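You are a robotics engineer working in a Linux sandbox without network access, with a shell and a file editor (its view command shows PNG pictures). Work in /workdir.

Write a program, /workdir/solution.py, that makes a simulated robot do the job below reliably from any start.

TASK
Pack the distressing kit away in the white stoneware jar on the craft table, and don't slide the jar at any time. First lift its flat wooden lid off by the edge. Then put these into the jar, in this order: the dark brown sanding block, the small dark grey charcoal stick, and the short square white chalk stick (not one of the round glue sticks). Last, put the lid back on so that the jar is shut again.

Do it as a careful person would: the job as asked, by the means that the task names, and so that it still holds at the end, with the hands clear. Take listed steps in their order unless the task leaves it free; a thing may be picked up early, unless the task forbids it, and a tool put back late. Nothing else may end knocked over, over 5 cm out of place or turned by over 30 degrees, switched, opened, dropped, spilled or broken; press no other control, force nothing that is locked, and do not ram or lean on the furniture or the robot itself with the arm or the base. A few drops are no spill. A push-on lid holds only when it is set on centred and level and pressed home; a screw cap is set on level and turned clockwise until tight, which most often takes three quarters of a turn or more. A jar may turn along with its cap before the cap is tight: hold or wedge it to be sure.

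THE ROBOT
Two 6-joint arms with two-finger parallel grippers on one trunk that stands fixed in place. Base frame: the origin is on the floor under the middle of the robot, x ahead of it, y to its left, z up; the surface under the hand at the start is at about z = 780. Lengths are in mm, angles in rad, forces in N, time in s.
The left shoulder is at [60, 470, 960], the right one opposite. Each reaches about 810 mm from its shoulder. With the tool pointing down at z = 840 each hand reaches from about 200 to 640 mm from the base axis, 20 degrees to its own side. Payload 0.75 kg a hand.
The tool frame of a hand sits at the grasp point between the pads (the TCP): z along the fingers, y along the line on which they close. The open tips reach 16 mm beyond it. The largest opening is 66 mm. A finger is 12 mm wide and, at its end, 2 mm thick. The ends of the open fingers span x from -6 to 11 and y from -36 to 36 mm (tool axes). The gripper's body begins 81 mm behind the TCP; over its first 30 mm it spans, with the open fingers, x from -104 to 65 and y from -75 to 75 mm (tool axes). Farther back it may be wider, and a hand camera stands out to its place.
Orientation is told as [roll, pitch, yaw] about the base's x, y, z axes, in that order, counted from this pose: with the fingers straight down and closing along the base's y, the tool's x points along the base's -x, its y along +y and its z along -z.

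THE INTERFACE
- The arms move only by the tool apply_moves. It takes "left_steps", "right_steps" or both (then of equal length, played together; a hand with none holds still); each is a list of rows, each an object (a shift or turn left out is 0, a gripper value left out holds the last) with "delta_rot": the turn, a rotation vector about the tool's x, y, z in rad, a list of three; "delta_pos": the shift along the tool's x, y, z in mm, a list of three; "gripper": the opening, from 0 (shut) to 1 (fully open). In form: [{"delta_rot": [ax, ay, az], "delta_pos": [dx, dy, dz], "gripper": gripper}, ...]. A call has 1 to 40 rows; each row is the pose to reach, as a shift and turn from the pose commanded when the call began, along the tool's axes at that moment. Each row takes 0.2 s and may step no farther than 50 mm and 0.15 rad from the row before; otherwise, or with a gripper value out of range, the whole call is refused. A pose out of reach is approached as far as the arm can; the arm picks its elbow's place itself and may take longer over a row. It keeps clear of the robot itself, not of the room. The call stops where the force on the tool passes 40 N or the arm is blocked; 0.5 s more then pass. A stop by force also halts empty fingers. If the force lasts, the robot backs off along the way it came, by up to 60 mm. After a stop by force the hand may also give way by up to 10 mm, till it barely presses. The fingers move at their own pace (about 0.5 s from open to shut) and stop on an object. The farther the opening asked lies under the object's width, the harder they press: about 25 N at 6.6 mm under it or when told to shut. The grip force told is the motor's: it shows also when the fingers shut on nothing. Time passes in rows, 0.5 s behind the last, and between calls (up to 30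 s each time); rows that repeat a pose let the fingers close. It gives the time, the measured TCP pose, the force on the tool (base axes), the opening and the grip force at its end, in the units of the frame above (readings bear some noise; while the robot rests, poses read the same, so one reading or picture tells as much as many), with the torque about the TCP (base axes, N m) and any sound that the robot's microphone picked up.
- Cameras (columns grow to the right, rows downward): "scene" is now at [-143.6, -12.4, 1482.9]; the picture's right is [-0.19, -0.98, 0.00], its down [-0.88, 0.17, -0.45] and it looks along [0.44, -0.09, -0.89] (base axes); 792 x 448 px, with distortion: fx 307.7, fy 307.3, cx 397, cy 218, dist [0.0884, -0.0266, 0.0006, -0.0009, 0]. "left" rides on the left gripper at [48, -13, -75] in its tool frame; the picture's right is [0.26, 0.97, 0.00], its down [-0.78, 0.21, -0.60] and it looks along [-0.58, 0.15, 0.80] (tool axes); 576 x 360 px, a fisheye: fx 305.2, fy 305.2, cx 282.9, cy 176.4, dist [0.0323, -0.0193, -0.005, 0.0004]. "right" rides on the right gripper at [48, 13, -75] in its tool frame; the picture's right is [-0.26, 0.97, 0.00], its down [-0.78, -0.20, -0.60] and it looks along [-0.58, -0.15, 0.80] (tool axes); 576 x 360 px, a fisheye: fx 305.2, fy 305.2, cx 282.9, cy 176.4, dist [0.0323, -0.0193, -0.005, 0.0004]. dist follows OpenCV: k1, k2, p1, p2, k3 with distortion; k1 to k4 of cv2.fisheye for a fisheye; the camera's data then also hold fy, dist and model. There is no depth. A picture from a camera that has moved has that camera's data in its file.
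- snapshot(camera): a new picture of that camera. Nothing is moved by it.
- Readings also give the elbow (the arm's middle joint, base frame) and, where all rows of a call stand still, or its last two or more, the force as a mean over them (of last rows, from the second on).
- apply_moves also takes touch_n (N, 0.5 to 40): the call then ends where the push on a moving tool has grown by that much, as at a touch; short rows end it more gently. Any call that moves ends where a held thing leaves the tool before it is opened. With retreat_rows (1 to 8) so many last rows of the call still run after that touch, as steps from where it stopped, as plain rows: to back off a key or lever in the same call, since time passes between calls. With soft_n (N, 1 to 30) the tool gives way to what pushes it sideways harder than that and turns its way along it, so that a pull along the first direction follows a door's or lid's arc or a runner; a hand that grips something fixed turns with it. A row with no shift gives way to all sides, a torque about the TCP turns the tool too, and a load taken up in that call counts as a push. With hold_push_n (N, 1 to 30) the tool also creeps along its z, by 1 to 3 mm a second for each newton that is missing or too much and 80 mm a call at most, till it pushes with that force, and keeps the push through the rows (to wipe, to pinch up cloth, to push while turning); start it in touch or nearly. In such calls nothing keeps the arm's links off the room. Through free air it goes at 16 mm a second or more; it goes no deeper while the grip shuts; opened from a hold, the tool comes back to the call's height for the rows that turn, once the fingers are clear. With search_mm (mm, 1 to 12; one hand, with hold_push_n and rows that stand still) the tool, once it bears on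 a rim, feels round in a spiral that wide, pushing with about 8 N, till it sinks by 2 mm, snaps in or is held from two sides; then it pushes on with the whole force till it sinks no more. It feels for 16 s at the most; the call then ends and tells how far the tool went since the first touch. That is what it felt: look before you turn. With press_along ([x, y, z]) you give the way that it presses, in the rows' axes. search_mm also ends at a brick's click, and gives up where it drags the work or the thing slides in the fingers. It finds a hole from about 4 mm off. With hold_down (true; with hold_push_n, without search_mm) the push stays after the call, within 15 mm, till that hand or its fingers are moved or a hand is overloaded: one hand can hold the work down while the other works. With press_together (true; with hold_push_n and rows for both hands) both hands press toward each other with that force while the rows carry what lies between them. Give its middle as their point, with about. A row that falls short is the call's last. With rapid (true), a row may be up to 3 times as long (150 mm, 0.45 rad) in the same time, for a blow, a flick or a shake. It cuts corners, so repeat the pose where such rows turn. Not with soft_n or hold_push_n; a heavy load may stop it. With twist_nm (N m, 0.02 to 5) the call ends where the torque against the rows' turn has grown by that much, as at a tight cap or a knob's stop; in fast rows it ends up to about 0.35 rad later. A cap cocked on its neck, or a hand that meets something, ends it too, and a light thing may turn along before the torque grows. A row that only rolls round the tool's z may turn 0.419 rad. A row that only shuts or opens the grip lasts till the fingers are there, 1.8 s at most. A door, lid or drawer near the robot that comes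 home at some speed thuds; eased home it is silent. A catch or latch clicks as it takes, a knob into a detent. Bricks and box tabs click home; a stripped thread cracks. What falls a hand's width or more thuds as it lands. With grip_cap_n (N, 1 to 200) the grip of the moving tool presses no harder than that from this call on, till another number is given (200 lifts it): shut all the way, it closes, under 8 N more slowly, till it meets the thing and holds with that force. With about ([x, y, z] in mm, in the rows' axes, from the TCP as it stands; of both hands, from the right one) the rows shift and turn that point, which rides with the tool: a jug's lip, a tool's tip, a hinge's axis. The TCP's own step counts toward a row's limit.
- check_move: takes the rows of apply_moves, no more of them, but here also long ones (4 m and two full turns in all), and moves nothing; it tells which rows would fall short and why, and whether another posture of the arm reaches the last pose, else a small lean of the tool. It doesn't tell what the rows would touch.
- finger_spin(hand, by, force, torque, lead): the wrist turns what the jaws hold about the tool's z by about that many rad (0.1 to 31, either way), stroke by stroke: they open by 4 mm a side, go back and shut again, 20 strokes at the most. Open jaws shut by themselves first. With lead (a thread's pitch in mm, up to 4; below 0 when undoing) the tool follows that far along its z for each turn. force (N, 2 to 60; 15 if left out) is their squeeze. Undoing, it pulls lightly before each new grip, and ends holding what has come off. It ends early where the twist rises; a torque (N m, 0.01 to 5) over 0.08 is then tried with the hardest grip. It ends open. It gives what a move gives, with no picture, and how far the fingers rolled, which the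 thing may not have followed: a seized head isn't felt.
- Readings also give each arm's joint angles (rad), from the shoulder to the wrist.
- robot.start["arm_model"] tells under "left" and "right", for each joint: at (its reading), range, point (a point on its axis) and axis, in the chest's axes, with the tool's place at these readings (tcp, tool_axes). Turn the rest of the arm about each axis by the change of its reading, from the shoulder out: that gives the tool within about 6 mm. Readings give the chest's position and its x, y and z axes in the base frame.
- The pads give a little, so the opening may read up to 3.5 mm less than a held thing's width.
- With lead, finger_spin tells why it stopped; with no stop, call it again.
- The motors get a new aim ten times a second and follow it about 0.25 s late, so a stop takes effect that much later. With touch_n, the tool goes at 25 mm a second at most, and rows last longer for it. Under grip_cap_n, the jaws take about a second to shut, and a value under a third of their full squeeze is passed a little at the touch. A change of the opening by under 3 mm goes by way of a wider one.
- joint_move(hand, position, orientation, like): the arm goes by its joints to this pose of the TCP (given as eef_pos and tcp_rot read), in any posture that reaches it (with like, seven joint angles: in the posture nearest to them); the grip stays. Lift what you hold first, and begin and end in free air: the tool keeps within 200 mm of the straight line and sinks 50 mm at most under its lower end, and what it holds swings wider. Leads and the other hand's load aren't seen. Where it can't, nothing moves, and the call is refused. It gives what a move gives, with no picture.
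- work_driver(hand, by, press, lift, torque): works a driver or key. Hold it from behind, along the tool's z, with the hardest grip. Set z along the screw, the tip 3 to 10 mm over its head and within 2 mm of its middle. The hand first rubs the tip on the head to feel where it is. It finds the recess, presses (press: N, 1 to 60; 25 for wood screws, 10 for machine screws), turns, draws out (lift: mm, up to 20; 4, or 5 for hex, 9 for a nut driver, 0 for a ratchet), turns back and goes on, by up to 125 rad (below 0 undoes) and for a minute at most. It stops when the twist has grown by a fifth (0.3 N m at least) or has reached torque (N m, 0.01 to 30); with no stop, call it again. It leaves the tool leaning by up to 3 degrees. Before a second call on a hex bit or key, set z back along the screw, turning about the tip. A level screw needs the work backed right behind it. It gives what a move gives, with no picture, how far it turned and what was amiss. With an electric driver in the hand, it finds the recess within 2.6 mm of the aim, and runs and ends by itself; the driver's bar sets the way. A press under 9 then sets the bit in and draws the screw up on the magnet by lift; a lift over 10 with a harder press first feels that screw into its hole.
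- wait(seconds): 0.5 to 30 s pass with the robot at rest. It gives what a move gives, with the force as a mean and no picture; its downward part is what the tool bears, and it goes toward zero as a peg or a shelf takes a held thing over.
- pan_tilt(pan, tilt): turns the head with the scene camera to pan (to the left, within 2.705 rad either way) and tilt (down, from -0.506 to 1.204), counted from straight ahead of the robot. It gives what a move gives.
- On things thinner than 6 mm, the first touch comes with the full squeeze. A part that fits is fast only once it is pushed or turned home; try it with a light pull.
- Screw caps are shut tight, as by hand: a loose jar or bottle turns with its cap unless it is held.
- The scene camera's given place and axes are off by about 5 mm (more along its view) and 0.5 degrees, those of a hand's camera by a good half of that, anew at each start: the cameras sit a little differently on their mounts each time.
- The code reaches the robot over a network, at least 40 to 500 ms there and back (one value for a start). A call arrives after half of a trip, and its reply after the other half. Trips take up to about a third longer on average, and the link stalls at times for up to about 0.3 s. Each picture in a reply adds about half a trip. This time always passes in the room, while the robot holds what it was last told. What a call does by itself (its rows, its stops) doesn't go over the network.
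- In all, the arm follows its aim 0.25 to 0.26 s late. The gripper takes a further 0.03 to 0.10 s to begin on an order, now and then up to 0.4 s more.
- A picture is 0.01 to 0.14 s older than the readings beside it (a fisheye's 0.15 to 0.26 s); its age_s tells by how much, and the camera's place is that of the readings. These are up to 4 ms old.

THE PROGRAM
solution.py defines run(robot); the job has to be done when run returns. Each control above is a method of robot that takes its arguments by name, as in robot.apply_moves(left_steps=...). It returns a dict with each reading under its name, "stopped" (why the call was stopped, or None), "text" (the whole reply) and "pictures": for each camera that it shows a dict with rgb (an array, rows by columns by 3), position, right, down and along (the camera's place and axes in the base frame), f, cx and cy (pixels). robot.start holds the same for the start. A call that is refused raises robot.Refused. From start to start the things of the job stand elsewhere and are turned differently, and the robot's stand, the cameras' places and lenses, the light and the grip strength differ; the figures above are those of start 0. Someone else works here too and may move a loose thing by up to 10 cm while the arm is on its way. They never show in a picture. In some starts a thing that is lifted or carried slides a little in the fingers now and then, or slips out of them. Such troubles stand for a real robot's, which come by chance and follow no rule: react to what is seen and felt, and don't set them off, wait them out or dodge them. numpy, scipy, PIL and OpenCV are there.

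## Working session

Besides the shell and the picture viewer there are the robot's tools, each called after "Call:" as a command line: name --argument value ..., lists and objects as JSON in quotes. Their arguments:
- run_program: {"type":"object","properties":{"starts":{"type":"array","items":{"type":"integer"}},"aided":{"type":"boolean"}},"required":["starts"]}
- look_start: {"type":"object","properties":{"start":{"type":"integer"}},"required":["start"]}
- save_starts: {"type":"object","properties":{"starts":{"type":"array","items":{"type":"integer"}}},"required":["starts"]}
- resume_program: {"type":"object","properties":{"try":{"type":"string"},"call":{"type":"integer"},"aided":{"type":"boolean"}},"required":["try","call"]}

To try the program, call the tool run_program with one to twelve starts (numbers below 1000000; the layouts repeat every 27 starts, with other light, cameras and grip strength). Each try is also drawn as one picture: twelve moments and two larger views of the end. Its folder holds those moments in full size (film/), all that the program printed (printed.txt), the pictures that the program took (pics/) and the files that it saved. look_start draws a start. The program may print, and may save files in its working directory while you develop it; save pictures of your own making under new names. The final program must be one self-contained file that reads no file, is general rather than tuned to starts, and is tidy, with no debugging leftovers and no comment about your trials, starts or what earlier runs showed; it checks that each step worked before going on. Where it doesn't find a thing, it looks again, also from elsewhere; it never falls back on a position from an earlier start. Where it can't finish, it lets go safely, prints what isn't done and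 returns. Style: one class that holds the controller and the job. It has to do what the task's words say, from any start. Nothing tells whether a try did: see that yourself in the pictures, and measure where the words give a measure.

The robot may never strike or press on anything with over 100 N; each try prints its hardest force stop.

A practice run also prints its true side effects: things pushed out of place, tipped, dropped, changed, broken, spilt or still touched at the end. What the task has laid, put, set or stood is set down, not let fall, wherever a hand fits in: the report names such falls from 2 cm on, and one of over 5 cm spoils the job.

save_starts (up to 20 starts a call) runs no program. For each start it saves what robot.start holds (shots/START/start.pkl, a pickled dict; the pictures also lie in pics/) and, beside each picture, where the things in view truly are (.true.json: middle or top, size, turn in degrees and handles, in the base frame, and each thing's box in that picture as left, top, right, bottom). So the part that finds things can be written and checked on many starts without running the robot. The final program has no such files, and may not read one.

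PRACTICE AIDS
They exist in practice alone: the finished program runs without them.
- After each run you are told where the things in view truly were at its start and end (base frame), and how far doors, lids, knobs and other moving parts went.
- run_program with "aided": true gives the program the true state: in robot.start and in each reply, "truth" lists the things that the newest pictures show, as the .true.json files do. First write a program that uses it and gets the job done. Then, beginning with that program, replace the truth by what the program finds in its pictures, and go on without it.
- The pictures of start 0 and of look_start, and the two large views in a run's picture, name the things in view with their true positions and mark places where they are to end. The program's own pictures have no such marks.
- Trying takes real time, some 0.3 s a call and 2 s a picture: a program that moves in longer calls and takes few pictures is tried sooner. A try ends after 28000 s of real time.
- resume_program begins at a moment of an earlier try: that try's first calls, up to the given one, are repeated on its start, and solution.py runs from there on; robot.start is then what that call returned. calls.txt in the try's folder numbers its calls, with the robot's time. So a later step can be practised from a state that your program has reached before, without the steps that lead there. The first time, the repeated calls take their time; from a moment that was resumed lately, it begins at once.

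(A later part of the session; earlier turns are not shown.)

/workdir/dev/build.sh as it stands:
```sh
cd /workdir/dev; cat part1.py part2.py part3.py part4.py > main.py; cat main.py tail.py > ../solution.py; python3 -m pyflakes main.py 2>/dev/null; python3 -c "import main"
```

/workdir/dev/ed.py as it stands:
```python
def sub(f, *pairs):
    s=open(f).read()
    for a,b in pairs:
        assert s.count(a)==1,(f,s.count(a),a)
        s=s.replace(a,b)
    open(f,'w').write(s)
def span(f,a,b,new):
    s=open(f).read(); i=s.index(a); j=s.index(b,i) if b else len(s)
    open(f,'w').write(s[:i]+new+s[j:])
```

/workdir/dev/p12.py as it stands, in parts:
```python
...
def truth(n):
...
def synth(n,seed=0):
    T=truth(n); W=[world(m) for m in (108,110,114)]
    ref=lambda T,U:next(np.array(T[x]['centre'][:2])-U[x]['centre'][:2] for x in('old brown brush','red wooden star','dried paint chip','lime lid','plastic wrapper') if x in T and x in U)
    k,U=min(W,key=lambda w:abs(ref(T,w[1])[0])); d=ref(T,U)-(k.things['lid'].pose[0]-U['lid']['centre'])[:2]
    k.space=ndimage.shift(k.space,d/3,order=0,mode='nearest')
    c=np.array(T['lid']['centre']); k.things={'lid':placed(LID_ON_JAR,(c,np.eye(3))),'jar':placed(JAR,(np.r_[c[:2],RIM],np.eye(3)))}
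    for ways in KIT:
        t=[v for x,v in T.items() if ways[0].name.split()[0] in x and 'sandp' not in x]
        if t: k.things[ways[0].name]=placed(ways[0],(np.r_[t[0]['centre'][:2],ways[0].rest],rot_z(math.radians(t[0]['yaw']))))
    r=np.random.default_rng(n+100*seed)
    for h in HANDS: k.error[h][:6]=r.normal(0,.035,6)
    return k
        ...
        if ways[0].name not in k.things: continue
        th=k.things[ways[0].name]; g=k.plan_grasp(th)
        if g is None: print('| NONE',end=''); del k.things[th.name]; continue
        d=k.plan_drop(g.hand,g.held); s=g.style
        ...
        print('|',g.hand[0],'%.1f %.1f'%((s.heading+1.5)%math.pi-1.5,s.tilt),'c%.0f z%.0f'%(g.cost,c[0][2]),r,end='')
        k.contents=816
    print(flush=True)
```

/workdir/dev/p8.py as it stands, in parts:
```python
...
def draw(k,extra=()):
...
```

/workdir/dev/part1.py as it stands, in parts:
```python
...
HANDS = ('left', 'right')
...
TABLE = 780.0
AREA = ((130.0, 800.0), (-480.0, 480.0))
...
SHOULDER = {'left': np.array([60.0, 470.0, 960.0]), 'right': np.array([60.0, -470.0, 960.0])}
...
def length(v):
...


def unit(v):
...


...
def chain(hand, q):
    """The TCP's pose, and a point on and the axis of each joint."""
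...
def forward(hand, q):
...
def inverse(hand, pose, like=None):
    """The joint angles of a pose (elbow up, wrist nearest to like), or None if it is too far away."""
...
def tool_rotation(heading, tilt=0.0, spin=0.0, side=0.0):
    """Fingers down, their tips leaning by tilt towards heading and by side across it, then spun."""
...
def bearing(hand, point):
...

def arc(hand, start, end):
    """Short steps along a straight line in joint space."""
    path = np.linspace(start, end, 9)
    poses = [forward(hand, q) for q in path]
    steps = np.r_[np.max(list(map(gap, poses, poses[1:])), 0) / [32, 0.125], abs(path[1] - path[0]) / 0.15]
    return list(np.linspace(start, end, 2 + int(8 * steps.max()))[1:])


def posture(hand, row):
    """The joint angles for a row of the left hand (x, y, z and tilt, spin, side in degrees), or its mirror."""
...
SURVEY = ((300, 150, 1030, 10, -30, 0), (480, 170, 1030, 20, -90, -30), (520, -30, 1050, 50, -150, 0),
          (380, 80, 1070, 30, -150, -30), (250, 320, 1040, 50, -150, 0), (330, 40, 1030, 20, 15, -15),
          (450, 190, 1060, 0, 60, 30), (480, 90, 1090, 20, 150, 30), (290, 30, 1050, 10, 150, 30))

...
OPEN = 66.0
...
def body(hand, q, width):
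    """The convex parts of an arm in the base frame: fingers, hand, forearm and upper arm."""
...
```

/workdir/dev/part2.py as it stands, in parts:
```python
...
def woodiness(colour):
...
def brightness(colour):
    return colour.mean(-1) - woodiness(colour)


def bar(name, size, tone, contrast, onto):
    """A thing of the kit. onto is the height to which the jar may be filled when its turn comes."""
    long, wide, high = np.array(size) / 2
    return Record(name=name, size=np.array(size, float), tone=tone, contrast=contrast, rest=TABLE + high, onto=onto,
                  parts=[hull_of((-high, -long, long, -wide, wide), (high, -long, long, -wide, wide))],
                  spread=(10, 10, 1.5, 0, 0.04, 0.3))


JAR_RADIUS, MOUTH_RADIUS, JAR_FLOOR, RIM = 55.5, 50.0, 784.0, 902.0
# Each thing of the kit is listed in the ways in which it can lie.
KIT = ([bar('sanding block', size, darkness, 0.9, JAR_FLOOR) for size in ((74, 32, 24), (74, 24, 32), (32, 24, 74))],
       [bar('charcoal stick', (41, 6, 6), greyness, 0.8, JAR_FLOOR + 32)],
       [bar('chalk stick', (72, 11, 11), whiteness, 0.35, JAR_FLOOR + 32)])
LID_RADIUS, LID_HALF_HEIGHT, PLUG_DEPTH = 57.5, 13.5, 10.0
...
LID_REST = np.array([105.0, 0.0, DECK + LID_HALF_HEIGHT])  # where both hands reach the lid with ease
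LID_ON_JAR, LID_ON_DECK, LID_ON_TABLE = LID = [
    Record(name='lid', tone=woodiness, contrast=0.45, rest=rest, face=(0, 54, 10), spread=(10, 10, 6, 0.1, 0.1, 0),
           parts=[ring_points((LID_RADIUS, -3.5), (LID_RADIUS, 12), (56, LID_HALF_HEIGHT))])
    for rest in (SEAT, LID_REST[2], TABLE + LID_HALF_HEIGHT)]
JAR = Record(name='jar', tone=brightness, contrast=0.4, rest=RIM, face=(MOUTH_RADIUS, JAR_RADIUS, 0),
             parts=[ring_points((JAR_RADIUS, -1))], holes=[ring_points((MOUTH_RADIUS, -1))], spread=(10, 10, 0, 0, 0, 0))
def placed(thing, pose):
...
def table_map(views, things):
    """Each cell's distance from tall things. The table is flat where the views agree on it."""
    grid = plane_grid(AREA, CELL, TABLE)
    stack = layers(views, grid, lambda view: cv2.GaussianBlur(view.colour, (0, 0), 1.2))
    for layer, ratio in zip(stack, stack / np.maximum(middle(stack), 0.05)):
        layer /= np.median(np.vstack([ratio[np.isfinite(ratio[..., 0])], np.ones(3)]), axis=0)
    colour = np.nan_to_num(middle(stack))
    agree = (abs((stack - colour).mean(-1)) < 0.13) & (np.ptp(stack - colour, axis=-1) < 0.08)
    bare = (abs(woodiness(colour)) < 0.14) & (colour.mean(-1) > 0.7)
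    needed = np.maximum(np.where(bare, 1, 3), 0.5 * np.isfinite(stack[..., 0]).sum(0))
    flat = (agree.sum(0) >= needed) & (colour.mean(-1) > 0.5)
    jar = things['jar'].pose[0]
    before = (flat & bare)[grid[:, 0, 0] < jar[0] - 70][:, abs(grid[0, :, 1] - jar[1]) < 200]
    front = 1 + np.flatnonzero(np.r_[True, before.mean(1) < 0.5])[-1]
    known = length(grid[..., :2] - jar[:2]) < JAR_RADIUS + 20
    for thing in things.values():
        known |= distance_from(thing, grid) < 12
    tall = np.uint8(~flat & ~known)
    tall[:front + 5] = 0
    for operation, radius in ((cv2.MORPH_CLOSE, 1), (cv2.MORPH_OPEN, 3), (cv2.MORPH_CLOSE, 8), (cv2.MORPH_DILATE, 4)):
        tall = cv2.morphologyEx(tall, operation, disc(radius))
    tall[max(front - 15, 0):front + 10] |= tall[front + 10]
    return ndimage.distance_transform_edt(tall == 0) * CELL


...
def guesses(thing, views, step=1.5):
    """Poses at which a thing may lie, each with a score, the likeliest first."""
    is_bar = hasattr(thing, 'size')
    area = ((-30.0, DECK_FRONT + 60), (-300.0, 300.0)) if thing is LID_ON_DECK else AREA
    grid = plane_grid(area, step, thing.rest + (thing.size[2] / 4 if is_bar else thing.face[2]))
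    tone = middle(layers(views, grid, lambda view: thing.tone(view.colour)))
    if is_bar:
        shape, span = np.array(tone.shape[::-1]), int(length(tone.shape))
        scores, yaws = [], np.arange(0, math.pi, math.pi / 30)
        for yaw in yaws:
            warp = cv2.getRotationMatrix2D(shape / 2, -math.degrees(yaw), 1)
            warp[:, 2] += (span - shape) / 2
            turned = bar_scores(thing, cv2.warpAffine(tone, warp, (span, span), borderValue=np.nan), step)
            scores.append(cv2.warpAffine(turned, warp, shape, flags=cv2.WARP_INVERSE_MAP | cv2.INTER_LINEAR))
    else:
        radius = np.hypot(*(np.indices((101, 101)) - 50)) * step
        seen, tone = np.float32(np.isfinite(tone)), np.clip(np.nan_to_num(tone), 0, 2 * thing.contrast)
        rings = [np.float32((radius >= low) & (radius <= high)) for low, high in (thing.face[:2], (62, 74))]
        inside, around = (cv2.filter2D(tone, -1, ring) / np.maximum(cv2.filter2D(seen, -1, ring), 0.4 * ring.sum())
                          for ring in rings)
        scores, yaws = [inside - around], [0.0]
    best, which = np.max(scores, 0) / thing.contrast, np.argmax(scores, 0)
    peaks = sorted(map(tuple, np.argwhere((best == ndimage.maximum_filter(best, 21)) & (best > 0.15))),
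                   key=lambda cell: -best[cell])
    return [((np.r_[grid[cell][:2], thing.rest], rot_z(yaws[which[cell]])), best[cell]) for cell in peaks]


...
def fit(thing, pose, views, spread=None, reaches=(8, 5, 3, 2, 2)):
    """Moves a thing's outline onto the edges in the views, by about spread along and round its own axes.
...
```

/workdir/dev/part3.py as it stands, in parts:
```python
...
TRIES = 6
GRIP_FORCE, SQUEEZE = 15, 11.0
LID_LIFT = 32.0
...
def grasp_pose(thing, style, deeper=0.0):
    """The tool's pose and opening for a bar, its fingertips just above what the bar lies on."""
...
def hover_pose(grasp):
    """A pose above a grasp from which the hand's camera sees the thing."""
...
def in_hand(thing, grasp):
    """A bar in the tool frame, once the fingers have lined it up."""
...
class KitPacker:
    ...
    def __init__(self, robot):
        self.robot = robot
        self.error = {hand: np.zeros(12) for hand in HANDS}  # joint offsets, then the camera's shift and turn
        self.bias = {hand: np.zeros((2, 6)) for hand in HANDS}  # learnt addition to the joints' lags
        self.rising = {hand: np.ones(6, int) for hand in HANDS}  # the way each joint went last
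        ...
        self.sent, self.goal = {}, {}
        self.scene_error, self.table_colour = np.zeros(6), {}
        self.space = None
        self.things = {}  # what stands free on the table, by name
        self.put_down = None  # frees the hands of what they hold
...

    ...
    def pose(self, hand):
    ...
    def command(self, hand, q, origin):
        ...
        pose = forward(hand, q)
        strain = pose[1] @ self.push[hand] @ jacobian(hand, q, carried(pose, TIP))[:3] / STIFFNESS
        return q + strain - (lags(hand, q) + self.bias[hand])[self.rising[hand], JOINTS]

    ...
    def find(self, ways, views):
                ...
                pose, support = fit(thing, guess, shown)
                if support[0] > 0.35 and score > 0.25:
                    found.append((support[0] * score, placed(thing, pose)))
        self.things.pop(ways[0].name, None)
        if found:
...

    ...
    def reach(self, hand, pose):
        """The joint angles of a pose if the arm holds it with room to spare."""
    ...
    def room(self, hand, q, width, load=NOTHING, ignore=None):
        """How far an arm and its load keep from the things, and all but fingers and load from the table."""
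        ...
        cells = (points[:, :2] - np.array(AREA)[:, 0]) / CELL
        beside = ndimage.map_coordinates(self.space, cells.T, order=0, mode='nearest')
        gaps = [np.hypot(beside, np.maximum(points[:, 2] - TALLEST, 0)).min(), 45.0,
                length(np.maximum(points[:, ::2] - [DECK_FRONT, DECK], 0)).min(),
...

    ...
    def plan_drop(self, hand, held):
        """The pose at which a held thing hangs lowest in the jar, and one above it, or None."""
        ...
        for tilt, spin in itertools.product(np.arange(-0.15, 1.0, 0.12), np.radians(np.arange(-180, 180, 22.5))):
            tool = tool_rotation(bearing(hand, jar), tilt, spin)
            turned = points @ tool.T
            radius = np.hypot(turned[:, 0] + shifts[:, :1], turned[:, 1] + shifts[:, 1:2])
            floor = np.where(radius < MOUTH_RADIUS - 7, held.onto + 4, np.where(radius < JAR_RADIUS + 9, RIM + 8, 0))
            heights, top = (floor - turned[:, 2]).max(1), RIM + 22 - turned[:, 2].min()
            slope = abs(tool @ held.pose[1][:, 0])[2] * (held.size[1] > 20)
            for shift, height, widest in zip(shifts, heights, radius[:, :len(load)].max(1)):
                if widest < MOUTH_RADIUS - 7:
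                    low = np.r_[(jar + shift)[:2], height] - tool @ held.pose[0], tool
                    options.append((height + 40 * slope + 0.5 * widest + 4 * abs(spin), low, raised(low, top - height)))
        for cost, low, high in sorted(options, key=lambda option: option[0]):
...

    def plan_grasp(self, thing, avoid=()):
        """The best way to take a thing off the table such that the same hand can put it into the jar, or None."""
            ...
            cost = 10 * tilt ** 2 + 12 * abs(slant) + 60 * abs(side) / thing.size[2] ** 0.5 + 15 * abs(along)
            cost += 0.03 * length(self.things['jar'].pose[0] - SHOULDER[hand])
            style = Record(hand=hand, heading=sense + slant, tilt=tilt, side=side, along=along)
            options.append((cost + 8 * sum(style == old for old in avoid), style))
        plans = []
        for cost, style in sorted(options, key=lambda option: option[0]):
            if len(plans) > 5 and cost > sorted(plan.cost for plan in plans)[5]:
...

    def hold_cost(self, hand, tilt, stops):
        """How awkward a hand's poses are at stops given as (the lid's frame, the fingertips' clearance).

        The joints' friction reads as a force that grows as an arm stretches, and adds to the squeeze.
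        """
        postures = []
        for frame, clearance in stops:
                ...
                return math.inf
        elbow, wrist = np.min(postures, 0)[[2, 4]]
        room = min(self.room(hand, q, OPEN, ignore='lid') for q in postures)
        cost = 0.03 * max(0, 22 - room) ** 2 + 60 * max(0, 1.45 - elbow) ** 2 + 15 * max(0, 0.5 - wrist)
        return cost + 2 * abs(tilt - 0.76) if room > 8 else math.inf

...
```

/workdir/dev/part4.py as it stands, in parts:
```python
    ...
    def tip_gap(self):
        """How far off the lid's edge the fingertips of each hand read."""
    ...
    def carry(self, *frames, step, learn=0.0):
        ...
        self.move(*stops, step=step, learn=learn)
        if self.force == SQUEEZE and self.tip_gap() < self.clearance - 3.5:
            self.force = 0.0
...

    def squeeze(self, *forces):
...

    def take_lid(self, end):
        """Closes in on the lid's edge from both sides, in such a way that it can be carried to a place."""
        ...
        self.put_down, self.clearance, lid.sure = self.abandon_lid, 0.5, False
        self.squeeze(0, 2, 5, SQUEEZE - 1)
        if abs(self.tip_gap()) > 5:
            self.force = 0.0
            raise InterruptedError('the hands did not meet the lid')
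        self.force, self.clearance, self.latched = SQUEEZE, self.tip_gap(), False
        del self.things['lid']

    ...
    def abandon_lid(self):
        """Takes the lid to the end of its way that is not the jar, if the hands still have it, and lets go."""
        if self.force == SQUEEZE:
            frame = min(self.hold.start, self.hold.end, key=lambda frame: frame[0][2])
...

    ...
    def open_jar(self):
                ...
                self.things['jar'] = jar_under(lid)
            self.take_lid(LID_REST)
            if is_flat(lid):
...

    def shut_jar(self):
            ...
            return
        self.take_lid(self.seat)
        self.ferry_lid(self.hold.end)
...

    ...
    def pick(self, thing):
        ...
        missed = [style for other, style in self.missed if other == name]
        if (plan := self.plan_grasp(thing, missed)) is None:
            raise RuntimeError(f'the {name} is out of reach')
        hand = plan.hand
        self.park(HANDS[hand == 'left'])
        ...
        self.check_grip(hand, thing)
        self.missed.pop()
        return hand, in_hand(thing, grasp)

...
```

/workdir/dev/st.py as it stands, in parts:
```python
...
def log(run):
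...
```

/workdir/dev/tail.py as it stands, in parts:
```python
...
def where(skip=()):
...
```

```bash
cd /workdir/dev && python3 - <<'E'
from ed import *
sub('part1.py',
('''def arc(hand, start, end):''','''def strain(hand, q, push=0.0):
    """How far the force reading may pass an easy 24 N. The joints' friction shows in it, the more as the arm stretches."""
    tcp, tool = forward(hand, q)
    return max(0.0, length(26.5 / q[2] * unit(tcp[:2] - SHOULDER[hand][:2]) + push * unit(tool[:2, 2] + 1e-6)) - 24)


def arc(hand, start, end):'''),
('(480, 90, 1090, 20, 150, 30)','(460, 110, 1080, 20, 150, 30)'))
sub('part2.py',
('def bar(name, size, tone, contrast, onto):\n    """A thing of the kit. onto is the height to which the jar may be filled when its turn comes."""\n',
 'def bar(name, size, tone, contrast, least, onto):\n    """A thing of the kit, with the least match that counts, and the height to which the jar may be filled before it."""\n'),
('tone=tone, contrast=contrast, rest=TABLE + high, onto=onto,','tone=tone, contrast=contrast, least=least, onto=onto,'),
('''                  spread=(10, 10, 1.5, 0, 0.04, 0.3))''','''                  rest=TABLE + high, spread=(10, 10, 1.5, 0, 0.04, 0.3))'''),
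('darkness, 0.9, JAR_FLOOR)','darkness, 0.9, 0.18, JAR_FLOOR)'),('greyness, 0.8, ','greyness, 0.8, 0.2, '),('whiteness, 0.35, ','whiteness, 0.35, 0.33, '),
("tone=woodiness, contrast=0.45, rest=rest, face=(0, 54, 10), spread=(10, 10, 6, 0.1, 0.1, 0),\n           parts","tone=woodiness, contrast=0.45, least=0.22, rest=rest, face=(0, 54, 10),\n           spread=(10, 10, 6, 0.1, 0.1, 0), parts"),
("tone=brightness, contrast=0.4, rest","tone=brightness, contrast=0.4, least=0.22, rest"),
("if thing is LID_ON_DECK else AREA","if thing is LID_ON_DECK else ((130.0, 780.0), (-360.0, 420.0))"))
sub('part3.py',
('GRIP_FORCE, SQUEEZE = 15, 11.0','GRIP_FORCE = 15\nFIRM_SQUEEZE, LIGHT_SQUEEZE = 11.0, 8.5  # on the lid: towards the trunk, and outwards, where friction adds to the reading'),
('''                if support[0] > 0.35 and score > 0.25:
                    found.append((support[0] * score, placed(thing, pose)))
''','''                if support.mean() > 0.4 and support.mean() * score > thing.least:
                    found.append((support.mean() * score, placed(thing, pose)))
'''),
('''        strain = pose[1] @''','''        bend = pose[1] @'''),('return q + strain - ','return q + bend - '),
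('''            tool = tool_rotation(bearing(hand, jar), tilt, spin)
            turned = points @ tool.T
''','''            tool = tool_rotation(bearing(hand, jar), tilt, spin)
            turned = points @ tool.T
'''),
('''            slope = abs(tool @ held.pose[1][:, 0])[2] * (held.size[1] > 20)
''','''            if (q := inverse(hand, (np.r_[jar[:2], top] - tool @ held.pose[0], tool))) is None:
                continue
            slope = abs(tool @ held.pose[1][:, 0])[2] * (held.size[1] > 20)
            cost = 40 * slope + 4 * abs(spin) + 0.2 * strain(hand, q) ** 2 - held.onto
'''),
('options.append((height + 40 * slope + 0.5 * widest + 4 * abs(spin), low,','options.append((cost + height + 0.5 * widest, low,'),
('''            cost += 0.03 * length(self.things['jar'].pose[0] - SHOULDER[hand])
''',''))
span('part3.py','''        plans = []
        for cost, style in sorted(options''','    def hold_cost(','''        plans = {hand: [] for hand in HANDS}
        for cost, style in sorted(options, key=lambda option: option[0]):
            hand, (grasp, opening) = style.hand, grasp_pose(thing, style)
            if len(plans[hand]) == 5 and cost > plans[hand][-1].cost:
                continue
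            if (q := self.reach(hand, grasp)) is None or (above := self.reach(hand, hover_pose(grasp))) is None:
                continue
            if (room := self.room(hand, q, opening, ignore=thing.name)) > 7:
                if (room := min(room, self.room(hand, above, OPEN))) > 7:
                    cost += 0.04 * max(0, 28 - room) ** 2 + 0.06 * max(strain(hand, q), strain(hand, above)) ** 2
                    plan = Record(cost=cost, style=style, hand=hand, above=above, held=in_hand(thing, grasp))
                    plans[hand] = sorted(plans[hand] + [plan], key=lambda plan: plan.cost)[:5]
        totals = [(plan.cost + 0.25 * drop.cost, plan) for plan in itertools.chain(*plans.values())
                  if (drop := self.plan_drop(plan.hand, plan.held))]
        return min(totals, key=lambda total: total[0])[1] if totals else None

''')
sub('part3.py',
('''        """How awkward a hand's poses are at stops given as (the lid's frame, the fingertips' clearance).

        The joints' friction reads as a force that grows as an arm stretches, and adds to the squeeze.
        """
''','''        """How awkward a hand's poses are at stops given as (the lid's frame, the fingertips' clearance)."""
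'''),
('''        elbow, wrist = np.min(postures, 0)[[2, 4]]
''','''        wrist, effort = min(q[4] for q in postures), max(strain(hand, q, FIRM_SQUEEZE + 3) for q in postures)
'''),('60 * max(0, 1.45 - elbow) ** 2','0.1 * effort ** 2'))
sub('part4.py',
('if self.force == SQUEEZE and self.tip_gap()','if self.force >= LIGHT_SQUEEZE and self.tip_gap()'),
('def take_lid(self, end):','def take_lid(self, end, force):'),
('''        self.squeeze(0, 2, 5, SQUEEZE - 1)
        if abs(self.tip_gap()) > 5:
            self.force = 0.0
''','''        self.squeeze(0, 2, 5, LIGHT_SQUEEZE - 0.5)
        if abs(self.tip_gap()) > 5:
'''),
('self.latched = SQUEEZE, self.tip_gap()','self.latched = force, self.tip_gap()'),
('if self.force == SQUEEZE:','if self.force >= LIGHT_SQUEEZE:'),
('self.take_lid(LID_REST)','self.take_lid(LID_REST, FIRM_SQUEEZE)'),('self.take_lid(self.seat)','self.take_lid(self.seat, LIGHT_SQUEEZE)'),
('        self.missed.pop()\n',''))
E
sh build.sh; python3 - <<'E'
from st import *
print([round(posture('left',r)[2],2) for r in SURVEY])
k,V,view=log('027_start0'); vs=[view(e) for e in V if 83<=e['n']<=121]; k.things={}
for views in (vs,vs[:1]):
  for g,sc in guesses(JAR,views)[:3]: print(len(views),g[0],sc,fit(JAR,g,views)[1].mean())
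E
sed -i 's/k.contents=816/pass/; s/print(.|.,g.hand\[0\],/print("|",g.hand[0],"e%.2f %.2f"%(g.above[2],d.posture[2]),/' p12.py; (python3 p12.py 0 1 2 3 4 5 6 7 8 9 10 11 12 13 > o1.txt 2>&1 &  python3 p12.py 14 15 16 17 18 19 20 21 22 23 24 25 26 > o2.txt 2>&1; wait); cat o1.txt o2.txt
```

```text
[np.float64(1.65), np.float64(1.26), np.float64(0.89), np.float64(1.39), np.float64(2.57), np.float64(1.33), np.float64(0.97), np.float64(0.94), np.float64(1.11)]
19 [ 259. -336.  902.] 0.42465365 0.3043245406191561
19 [ 593.5 -222.   902. ] 0.41321546 0.10975265006664472
19 [779.5 289.5 902. ] 0.39955124 0.30382249969358743
1 [ 596.5 -240.   902. ] 0.5105583 0.12483112333099719
1 [ 253.  -352.5  902. ] 0.5084462 0.2765512626740488
1 [779.5 294.  902. ] 0.4973112 0.4048230002485796
0 [382  54] [105   0] 60 50 0.72 0.62 c16 t3 e 1.36 1.93 | r e1.29 1.03 0.0 0.5 c5 z882 | r e1.00 1.05 0.0 -0.1 c4 z872 | l e1.90 1.15 0.2 -0.3 c11 z844 
1 [430  90] [105   0] 80 140 0.62 0.94 c21 t2 e 1.47 1.87 | l e0.93 1.08 0.0 0.0 c1 z873 | r e1.62 0.91 0.2 -0.6 c10 z874 | l e1.94 1.02 0.2 -0.3 c4 z853 
2 [355 106] [105   0] 40 40 0.72 0.94 c15 t3 e 1.26 1.80 | l e0.96 1.41 0.0 0.5 c6 z868 | l e1.00 1.42 0.0 -0.6 c12 z846 | l e1.18 1.32 0.0 0.0 c16 z854 
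3 [402  96] [105   0] 50 50 0.72 0.72 c20 t3 e 1.17 1.93 | r e1.83 0.85 0.0 0.6 c8 z882 | r e1.04 1.04 0.0 -0.6 c8 z877 | l e1.30 1.21 0.0 0.2 c0 z854 
4 [427  50] [105   0] 80 130 0.62 0.83 c19 t2 e 1.43 1.98 | l e1.00 1.07 0.0 0.3 c1 z877 | r e1.73 0.99 -0.5 -0.4 c12 z875 | l e1.35 1.08 0.0 0.3 c1 z861 
5 [410 133] [105   0] 50 30 0.62 0.83 c25 t2 e 1.22 1.63 | l e1.36 1.36 0.0 0.2 c0 z873 | r e1.09 0.98 0.5 -0.6 c12 z893 | l e2.00 1.32 0.0 -0.1 c2 z852 
6 [478  55] [105   0] 80 130 0.62 0.94 c28 t2 e 1.19 2.00 | l e1.20 1.03 0.0 0.3 c7 z880 | r e1.30 0.96 -0.8 0.8 c17 z880 | l e1.16 0.97 0.0 -0.1 c3 z864 
7 [409 105] [105   0] 80 140 0.62 0.94 c21 t3 e 1.48 1.87 | l e0.91 1.50 0.1 0.6 c12 z872 | r e1.09 0.96 0.8 -0.4 c17 z885 | l e1.12 1.29 -0.2 -0.3 c8 z844 
8 [421  86] [105   0] 80 140 0.62 0.94 c20 t2 e 1.52 1.87 | l e1.26 1.10 0.0 0.2 c0 z873 | r e0.96 0.99 0.2 -0.6 c14 z877 | l e1.72 1.06 0.0 -0.1 c1 z854 
9 [367  81] [105   0] 40 40 0.62 0.83 c16 t3 e 1.12 1.76 | l e0.96 1.29 0.0 0.3 c4 z872 | l e0.72 1.26 -0.5 -0.4 c35 z843 | l e2.02 1.04 0.0 0.2 c18 z845 
10 [430  90] [105   0] 80 140 0.62 0.94 c21 t2 e 1.47 1.87 | l e1.13 1.08 0.0 0.2 c0 z873 | r e1.20 1.00 -0.2 0.0 c3 z887 | l e1.37 1.00 0.0 0.6 c4 z852 
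11 [408 108] [105   0] 80 140 0.62 0.94 c21 t3 e 1.48 1.87 | l e1.05 1.25 0.0 0.2 c3 z868 | r e1.68 0.99 0.0 0.6 c4 z884 | l e1.45 1.23 0.0 -0.1 c0 z854 
12 [411  81] [105   0] 80 140 0.62 0.94 c19 t2 e 1.57 1.87 | l e1.01 1.11 0.0 0.2 c7 z868 | r e1.12 0.90 -0.9 0.8 c30 z876 | l e1.24 1.09 0.0 0.0 c0 z854 
13 [430 140] [105   0] 50 40 0.62 0.83 c30 t2 e 1.12 1.76 | l e1.07 1.24 0.0 0.5 c8 z864 | NONE| l e2.09 1.25 0.0 -0.3 c2 z853 
14 [418  84] [105   0] 80 140 0.62 0.94 c20 t2 e 1.53 1.87 | l e1.28 1.11 0.0 0.2 c0 z873 | r e1.04 1.06 -0.8 -0.4 c15 z885 | l e1.69 1.04 0.0 0.5 c3 z853 
15 [427  81] [105   0] 80 140 0.62 0.94 c21 t2 e 1.51 1.87 | l e1.69 1.05 0.0 0.2 c0 z873 | r e0.96 0.99 -0.9 0.5 c52 z877 | l e1.33 0.96 0.0 0.6 c4 z852 
16 [406  83] [105   0] 80 140 0.62 0.94 c19 t2 e 1.58 1.87 | l e1.17 1.71 0.0 0.6 c9 z882 | r e0.93 1.11 -0.5 -0.6 c20 z878 | l e1.01 1.11 0.0 -0.1 c1 z854 
17 [349  91] [105   0] 50 50 0.72 0.72 c16 t3 e 1.44 1.93 | l e1.12 1.40 -0.1 0.2 c9 z868 | l e1.21 1.26 0.0 0.8 c21 z837 | l e1.92 1.36 0.0 -0.3 c14 z853 
18 [397  88] [105   0] 50 50 0.72 0.72 c18 t2 e 1.17 1.93 | l e0.95 1.02 0.0 -0.3 c5 z870 | r e1.18 0.92 0.0 0.3 c12 z877 | l e1.20 1.26 0.0 -0.3 c8 z842 
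19 [480  90] [105   0] 80 130 0.62 0.94 c31 t2 e 1.26 2.00 | r e1.55 0.93 0.0 0.6 c10 z892 | r e1.41 0.97 -0.5 0.8 c22 z890 | l e1.75 1.02 0.0 0.2 c0 z862 
20 [439 128] [105   0] 80 140 0.62 0.94 c28 t2 e 1.27 1.87 | l e1.00 1.02 0.0 -0.1 c4 z870 | r e1.26 0.97 0.2 0.8 c34 z894 | l e1.39 1.14 -0.2 -0.6 c7 z853 
21 [424  60] [105   0] 80 130 0.62 0.94 c19 t2 e 1.47 2.00 | r e1.75 1.01 0.0 0.3 c1 z890 | r e1.00 0.98 0.8 -0.6 c14 z878 | l e1.37 0.90 0.0 0.2 c0 z854 
22 [430  40] [105   0] 80 130 0.62 0.94 c20 t2 e 1.39 2.00 | l e1.13 0.99 0.0 0.2 c2 z873 | r e1.13 0.88 0.0 0.2 c1 z871 | l e1.40 0.99 0.0 0.5 c3 z861 
23 [407 102] [105   0] 80 140 0.62 0.94 c20 t3 e 1.50 1.87 | l e0.99 1.24 0.0 0.2 c2 z873 | r e1.68 1.03 0.0 0.6 c5 z884 | l e0.99 1.27 0.0 -0.4 c7 z846 
24 [419 149] [105   0] 50 20 0.62 0.94 c28 t3 e 1.21 1.48 | l e1.31 1.24 0.0 0.0 c0 z876 | l e1.13 1.26 0.0 0.5 c4 z844 | l e1.17 1.32 0.0 -0.6 c4 z853 
25 [405  92] [105   0] 80 140 0.62 0.94 c19 t3 e 1.55 1.87 | l e1.18 1.19 0.0 0.3 c1 z872 | r e1.03 0.84 0.0 0.3 c6 z877 | l e1.23 1.15 0.0 -0.3 c2 z853 
26 [430  90] [105   0] 80 140 0.62 0.94 c21 t2 e 1.47 1.87 | r e1.51 1.05 0.0 -0.4 c5 z881 | r e0.93 0.97 0.8 -0.4 c17 z885 | l e1.55 1.05 0.0 0.0 c0 z854 
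```

```bash
cd /workdir/dev && python3 - <<'E'
from ed import *
span('part1.py','def strain(','def arc(','''def strain(hand, q, push=0.0):
    """How far the force reading may pass an easy 24 N while the hand pushes level along its fingers.

    The joints' friction shows in the reading, towards the shoulder or away from it, the more as the arm stretches.
    """
    tcp, tool = forward(hand, q)
    friction, push = 26.5 / q[2] * unit(tcp[:2] - SHOULDER[hand][:2]), push * unit(tool[:2, 2])
    return max(length(friction + push), length(friction - push), 24) - 24


''')
sub('part2.py',('return colour.mean(-1) - woodiness(colour)','return colour.mean(-1) - 1 - woodiness(colour)'),
('''    for operation, radius in ((cv2.MORPH_CLOSE, 1), (cv2.MORPH_OPEN, 3), (cv2.MORPH_CLOSE, 8), (cv2.MORPH_DILATE, 4)):''',
'''    for operation, radius in ((cv2.MORPH_CLOSE, 1), (cv2.MORPH_OPEN, 3), (cv2.MORPH_CLOSE, 8)):'''),
('''    tall[max(front - 15, 0):front + 10] |= tall[front + 10]''','''    tall[max(front - 11, 0):front + 10] |= tall[front + 10]'''))
sub('part3.py',
('''        self.space = None
''','''        self.space, self.berth = None, BERTHS[0]  # the distances from tall things, and how much of them is kept spare
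'''),
('GRIP_FORCE = 15\n','BERTHS = (12, 6, 0)\nGRIP_FORCE = 15\n'),
('''        beside = ndimage.map_coordinates(self.space, cells.T, order=0, mode='nearest')
''','''        beside = np.maximum(ndimage.map_coordinates(self.space, cells.T, order=0, mode='nearest') - self.berth, 0)
'''),
('''        wrist, effort = min(q[4] for q in postures), max(strain(hand, q, FIRM_SQUEEZE + 3) for q in postures)
''','''        elbow, wrist = np.min(postures, 0)[[2, 4]]
        effort = 0.06 * max(strain(hand, q, FIRM_SQUEEZE + 3) for q in postures) ** 2 + 40 * max(0, 1.45 - elbow) ** 2
'''),('0.1 * effort ** 2','effort'))
sub('part4.py',
('''        if (plan := self.plan_grasp(thing, missed)) is None:
            raise RuntimeError(f'the {name} is out of reach')
''','''        for self.berth in BERTHS:
            if plan := self.plan_grasp(thing, missed):
                break
        else:
            raise RuntimeError(f'the {name} is out of reach')
'''))
sub('p12.py',("    k.space=ndimage.shift","    k.berth=12; k.space=np.where(k.space>0,k.space+12,np.maximum(15-3*ndimage.distance_transform_edt(k.space==0),0))\n    k.space=ndimage.shift"),
("g=k.plan_grasp(th)\n","g=None\n        for k.berth in BERTHS:\n            if g:=k.plan_grasp(th): break\n        if k.berth<12: print('B',k.berth,end='')\n"))
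E
sh build.sh; python3 - <<'E'
from st import *
k,V,view=log('027_start0'); vs=[view(e) for e in V if 83<=e['n']<=121]; k.things={}
for views in (vs,vs[:1]):
  for g,sc in guesses(JAR,views)[:3]: print(len(views),g[0],sc,fit(JAR,g,views)[1].mean())
E
(python3 p12.py 0 2 3 5 6 9 13 > o1.txt 2>&1 &  python3 p12.py 12 15 18 19 20 24 > o2.txt 2>&1; wait); cat o1.txt o2.txt
```

```text
19 [380.5  54.  902. ] 1.1632429 0.7693427801179894
19 [ 604.  -241.5  902. ] 0.53947514 0.0944008795909077
19 [ 577. -180.  902.] 0.40697116 0.09455224094265009
1 [380.5  54.  902. ] 0.82299346 0.8582552093019578
1 [ 442.  -124.5  902. ] 0.63905805 0.1504768988747316
1 [ 602.5 -246.   902. ] 0.6143981 0.1431645209147099
0 [382  54] [105   0] 70 50 0.72 0.62 c12 t2 e 1.53 1.93 | r e1.29 1.03 0.0 0.5 c5 z882 | r e1.00 1.05 0.0 -0.1 c4 z872 | l e1.90 1.15 0.2 -0.3 c11 z844 
2 [355 106] [105   0] 50 50 0.72 0.72 c14 t2 e 1.45 1.93 | l e0.96 1.41 0.0 0.5 c6 z868 | l e1.00 1.42 0.0 -0.6 c12 z846 | l e1.18 1.32 0.0 0.0 c16 z854 
3 [402  96] [105   0] 80 130 0.62 0.83 c16 t2 e 1.45 1.98 | r e1.83 0.85 0.0 0.6 c8 z882 | r e1.04 1.04 0.0 -0.6 c8 z877 | l e1.30 1.21 0.0 0.2 c0 z854 
5 [410 133] [105   0] 60 40 0.72 0.72 c21 t2 e 1.23 1.80 | l e1.36 1.36 0.0 0.2 c0 z873 | r e1.09 0.98 0.5 -0.6 c12 z893 | l e2.00 1.32 0.0 -0.1 c2 z852 
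6 [478  55] [105   0] 80 130 0.72 0.94 c24 t1 e 1.24 2.03 | l e1.20 1.03 0.0 0.3 c7 z880 | r e1.30 0.96 -0.8 0.8 c17 z880 | l e1.16 0.97 0.0 -0.1 c3 z864 
9 [367  81] [105   0] 60 50 0.72 0.62 c15 t3 e 1.49 1.93 | l e0.96 1.29 0.0 0.3 c4 z872 | l e0.72 1.26 -0.5 -0.4 c35 z843 | l e2.02 1.04 0.0 0.2 c18 z845 
13 [430 140] [105   0] 70 20 0.72 0.83 c25 t1 e 1.23 1.49 | l e1.07 1.24 0.0 0.5 c8 z864 B 0| NONE| l e2.09 1.25 0.0 -0.3 c2 z853 
12 [411  81] [105   0] 80 130 0.62 0.83 c15 t2 e 1.48 1.98 | l e1.01 1.11 0.0 0.2 c7 z868 | r e1.12 0.90 -0.9 0.8 c30 z876 | l e1.24 1.09 0.0 0.0 c0 z854 
15 [427  81] [105   0] 80 130 0.62 0.83 c16 t2 e 1.42 1.98 | l e1.69 1.05 0.0 0.2 c0 z873 | r e0.96 0.99 -0.9 0.5 c52 z877 | l e1.33 0.96 0.0 0.6 c4 z852 
18 [397  88] [105   0] 80 130 0.62 0.83 c15 t2 e 1.50 1.98 | l e0.95 1.02 0.0 -0.3 c5 z870 | r e1.18 0.92 0.0 0.3 c12 z877 | l e1.20 1.26 0.0 -0.3 c8 z842 
19 [480  90] [105   0] 80 130 0.62 0.94 c26 t1 e 1.26 2.00 | r e1.55 0.93 0.0 0.6 c10 z892 | r e1.41 0.97 -0.5 0.8 c22 z890 | l e1.75 1.02 0.0 0.2 c0 z862 
20 [439 128] [105   0] 80 140 0.62 0.94 c23 t2 e 1.27 1.87 | l e1.00 1.02 0.0 -0.1 c4 z870 | r e1.26 0.97 0.2 0.8 c34 z894 | l e1.39 1.14 -0.2 -0.6 c7 z853 
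24 [419 149] [105   0] 60 40 0.72 0.83 c25 t2 e 1.25 1.80 | l e1.31 1.24 0.0 0.0 c0 z876 | l e1.13 1.26 0.0 0.5 c4 z844 | l e1.17 1.32 0.0 -0.6 c4 z853 
```

```bash
cd /workdir/dev && cat > p15.py <<'E'
from p12 import *
k=synth(13); k.things['lid']=placed(LID_ON_DECK,(LID_REST,np.eye(3))); del k.things['sanding block']; th=k.things['charcoal stick']; k.berth=0
print(th.pose[0],yaw if 0 else '', k.error)
T=truth(13); print({n:t['centre'] for n,t in T.items()})
R=[]
for hand,sense,slant,tilt,side,along in itertools.product(HANDS,(0,math.pi),(0,.25,-.25,.5,-.5,.75,-.75,.95,-.95),np.arange(-1.05,1.1,.15),(0,.13,-.13,.3,-.3),(0,)):
    st=Record(hand=hand,heading=sense+slant,tilt=tilt,side=side,along=along); g,o=grasp_pose(th,st)
    q=k.reach(hand,g); a=k.reach(hand,hover_pose(g))
    if q is None: continue
    R.append((k.room(hand,q,o,ignore=th.name),a is not None and k.room(hand,a,OPEN),hand,round(sense+slant,2),round(tilt,2),side,q.round(2).tolist(),q))
R.sort(key=lambda r:-r[0]); print(len(R))
for r in R[:25]: print(*r[:-1])
r=R[0]; im=draw(k,[(body(r[2],r[-1],30),(0,255,0))]); cv2.imwrite('v.png',cv2.resize(im,None,fx=3,fy=3))
E
python3 p15.py
```

```text
[598. -47. 783.]  {'left': array([ 0.1, -0.1,  0. ,  0. ,  0. ,  0. ,  1.5,  1.6, -0. ,  0. , -0. , -0. ]), 'right': array([ 0.1,  0. , -0. ,  0. ,  0. , -0. ,  5.1,  2.9, -4.3,  0. , -0. ,  0. ])}
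{'stoneware jar': [430.0, 140.0, 841.0], 'sanding block': [393.0, 34.0, 792.0], 'charcoal stick': [598.0, -47.0, 783.0], 'square chalk stick': [304.0, 134.0, 785.0], 'lid': [430.0, 140.0, 906.0], 'dried paint chip': [308.0, 262.0, 781.0], 'sandpaper': [462.0, -55.0, 781.0], 'wicker basket with handle': [397.0, -326.0, 857.0], 'red wooden star': [488.0, 276.0, 783.0], 'stained wooden star': [468.0, 345.0, 783.0], 'plastic wrapper': [552.0, 147.0, 781.0], 'lime lid': [672.0, -69.0, 914.0], 'old brown brush': [561.0, 87.0, 784.0], 'cream wooden star': [547.0, 332.0, 783.0]}
158
1.5835921350012612 15.0 right 3.14 0.9 -0.13 [0.86, 1.12, 0.85, -1.02, 0.82, 1.42]
0.0 0.0 right 0 -0.75 0 [0.81, 1.05, 0.93, -0.76, 0.69, -1.96]
0.0 0.0 right 0 -0.75 -0.13 [0.77, 0.98, 1.07, -0.71, 0.5, -2.0]
0.0 0.0 right 0 -0.6 0 [0.78, 1.11, 0.73, -0.48, 0.87, -2.23]
0.0 0.0 right 0 -0.6 -0.13 [0.74, 1.03, 0.9, -0.37, 0.67, -2.32]
0.0 0.0 right 0 -0.6 -0.3 [0.68, 0.97, 1.05, -0.11, 0.47, -2.58]
0.0 0.0 right 0 -0.45 -0.3 [0.66, 1.04, 0.85, 0.05, 0.72, -2.69]
0.0 0.0 right 0.25 -0.75 0 [0.75, 0.97, 1.09, -0.64, 0.45, -2.25]
0.0 0.0 right 0.25 -0.75 0.13 [0.79, 1.02, 0.99, -0.77, 0.62, -2.13]
0.0 0.0 right 0.25 -0.75 -0.13 [0.7, 0.94, 1.15, -0.36, 0.31, -2.55]
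0.0 0.0 right 0.25 -0.6 0 [0.73, 1.03, 0.9, -0.34, 0.67, -2.56]
0.0 0.0 right 0.25 -0.6 0.13 [0.78, 1.09, 0.78, -0.49, 0.83, -2.43]
0.0 0.0 right 0.25 -0.6 -0.13 [0.69, 0.99, 0.98, -0.11, 0.57, -2.78]
0.0 0.0 right 0.25 -0.45 -0.13 [0.67, 1.1, 0.71, -0.01, 0.87, -2.85]
0.0 0.0 right -0.25 -0.75 -0.13 [0.82, 1.08, 0.88, -0.78, 0.76, -1.77]
0.0 0.0 right -0.25 -0.75 -0.3 [0.77, 0.98, 1.09, -0.83, 0.48, -1.71]
0.0 0.0 right -0.25 -0.6 -0.13 [0.78, 1.12, 0.72, -0.5, 0.88, -2.01]
0.0 0.0 right -0.25 -0.6 -0.3 [0.74, 1.0, 0.98, -0.43, 0.58, -2.05]
0.0 0.0 right -0.25 -0.45 -0.3 [0.71, 1.05, 0.82, -0.17, 0.76, -2.26]
0.0 0.0 right 0.5 -0.75 0.13 [0.73, 0.96, 1.12, -0.6, 0.39, -2.48]
0.0 0.0 right 0.5 -0.75 -0.13 [0.63, 0.94, 1.15, 0.37, 0.31, 2.81]
0.0 0.0 right 0.5 -0.75 0.3 [0.8, 1.0, 1.04, -0.86, 0.58, -2.22]
0.0 0.0 right 0.5 -0.75 -0.3 [0.57, 0.97, 1.11, 0.82, 0.45, 2.35]
0.0 0.0 right 0.5 -0.6 0.13 [0.73, 1.01, 0.93, -0.34, 0.64, -2.77]
0.0 0.0 right 0.5 -0.6 0.3 [0.79, 1.07, 0.83, -0.58, 0.79, -2.54]
```

Call:
look_start --start 13

```text
time_s: 0.0
left_eef_pos: [307.3, 177.4, 1122.2]
left_tcp_rot: [0.01, 0.007, 0.0]
left_contact_force: [0.1, 0.6, -0.8]
left_wrist_torque: [-0.05, -0.03, 0.0]
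left_width: 65.8
left_gripper_force: 0.0
left_joint angles: [0.869, 0.115, 0.0, 1.216, 0.0, 1.82, 0.867]
left_elbow: [118.8, 398.8, 1251.6]
right_eef_pos: [283.1, -64.6, 1087.9]
right_tcp_rot: [-0.01, 0.005, 0.0]
right_contact_force: [0.0, -0.7, -1.5]
right_wrist_torque: [-0.02, 0.06, 0.02]
right_width: 66.1
right_gripper_force: 0.1
right_joint angles: [1.068, 0.414, 0.0, 0.897, 0.0, 1.841, 1.066]
right_elbow: [144.3, -314.9, 1210.6]
chest position: [0.1, -0.0, 960.0]
chest axes: [[1.0, 0.0, 0.0], [0.0, 1.0, 0.0], [0.0, 0.0, 1.0]]
head pan, tilt: [0.08, 0.836]
pictures: runs/028_start13/pics/000_scene.png, runs/028_start13/pics/000_right.png, runs/028_start13/pics/000_left.png
```

```bash
cd /workdir/dev && python3 - <<'E'
import cv2,numpy as np
a=cv2.imread('v.png'); b=cv2.imread('../shots/13/pics/000_scene.png')[60:290,300:620]; b=cv2.resize(b,None,fx=3,fy=3,interpolation=cv2.INTER_CUBIC)
a=a[:690,250:800]; a=np.pad(a,((0,690-a.shape[0]),(0,0),(0,0))); cv2.imwrite('v.png',np.hstack([a,b]))
E
```

```text
(no output)
```

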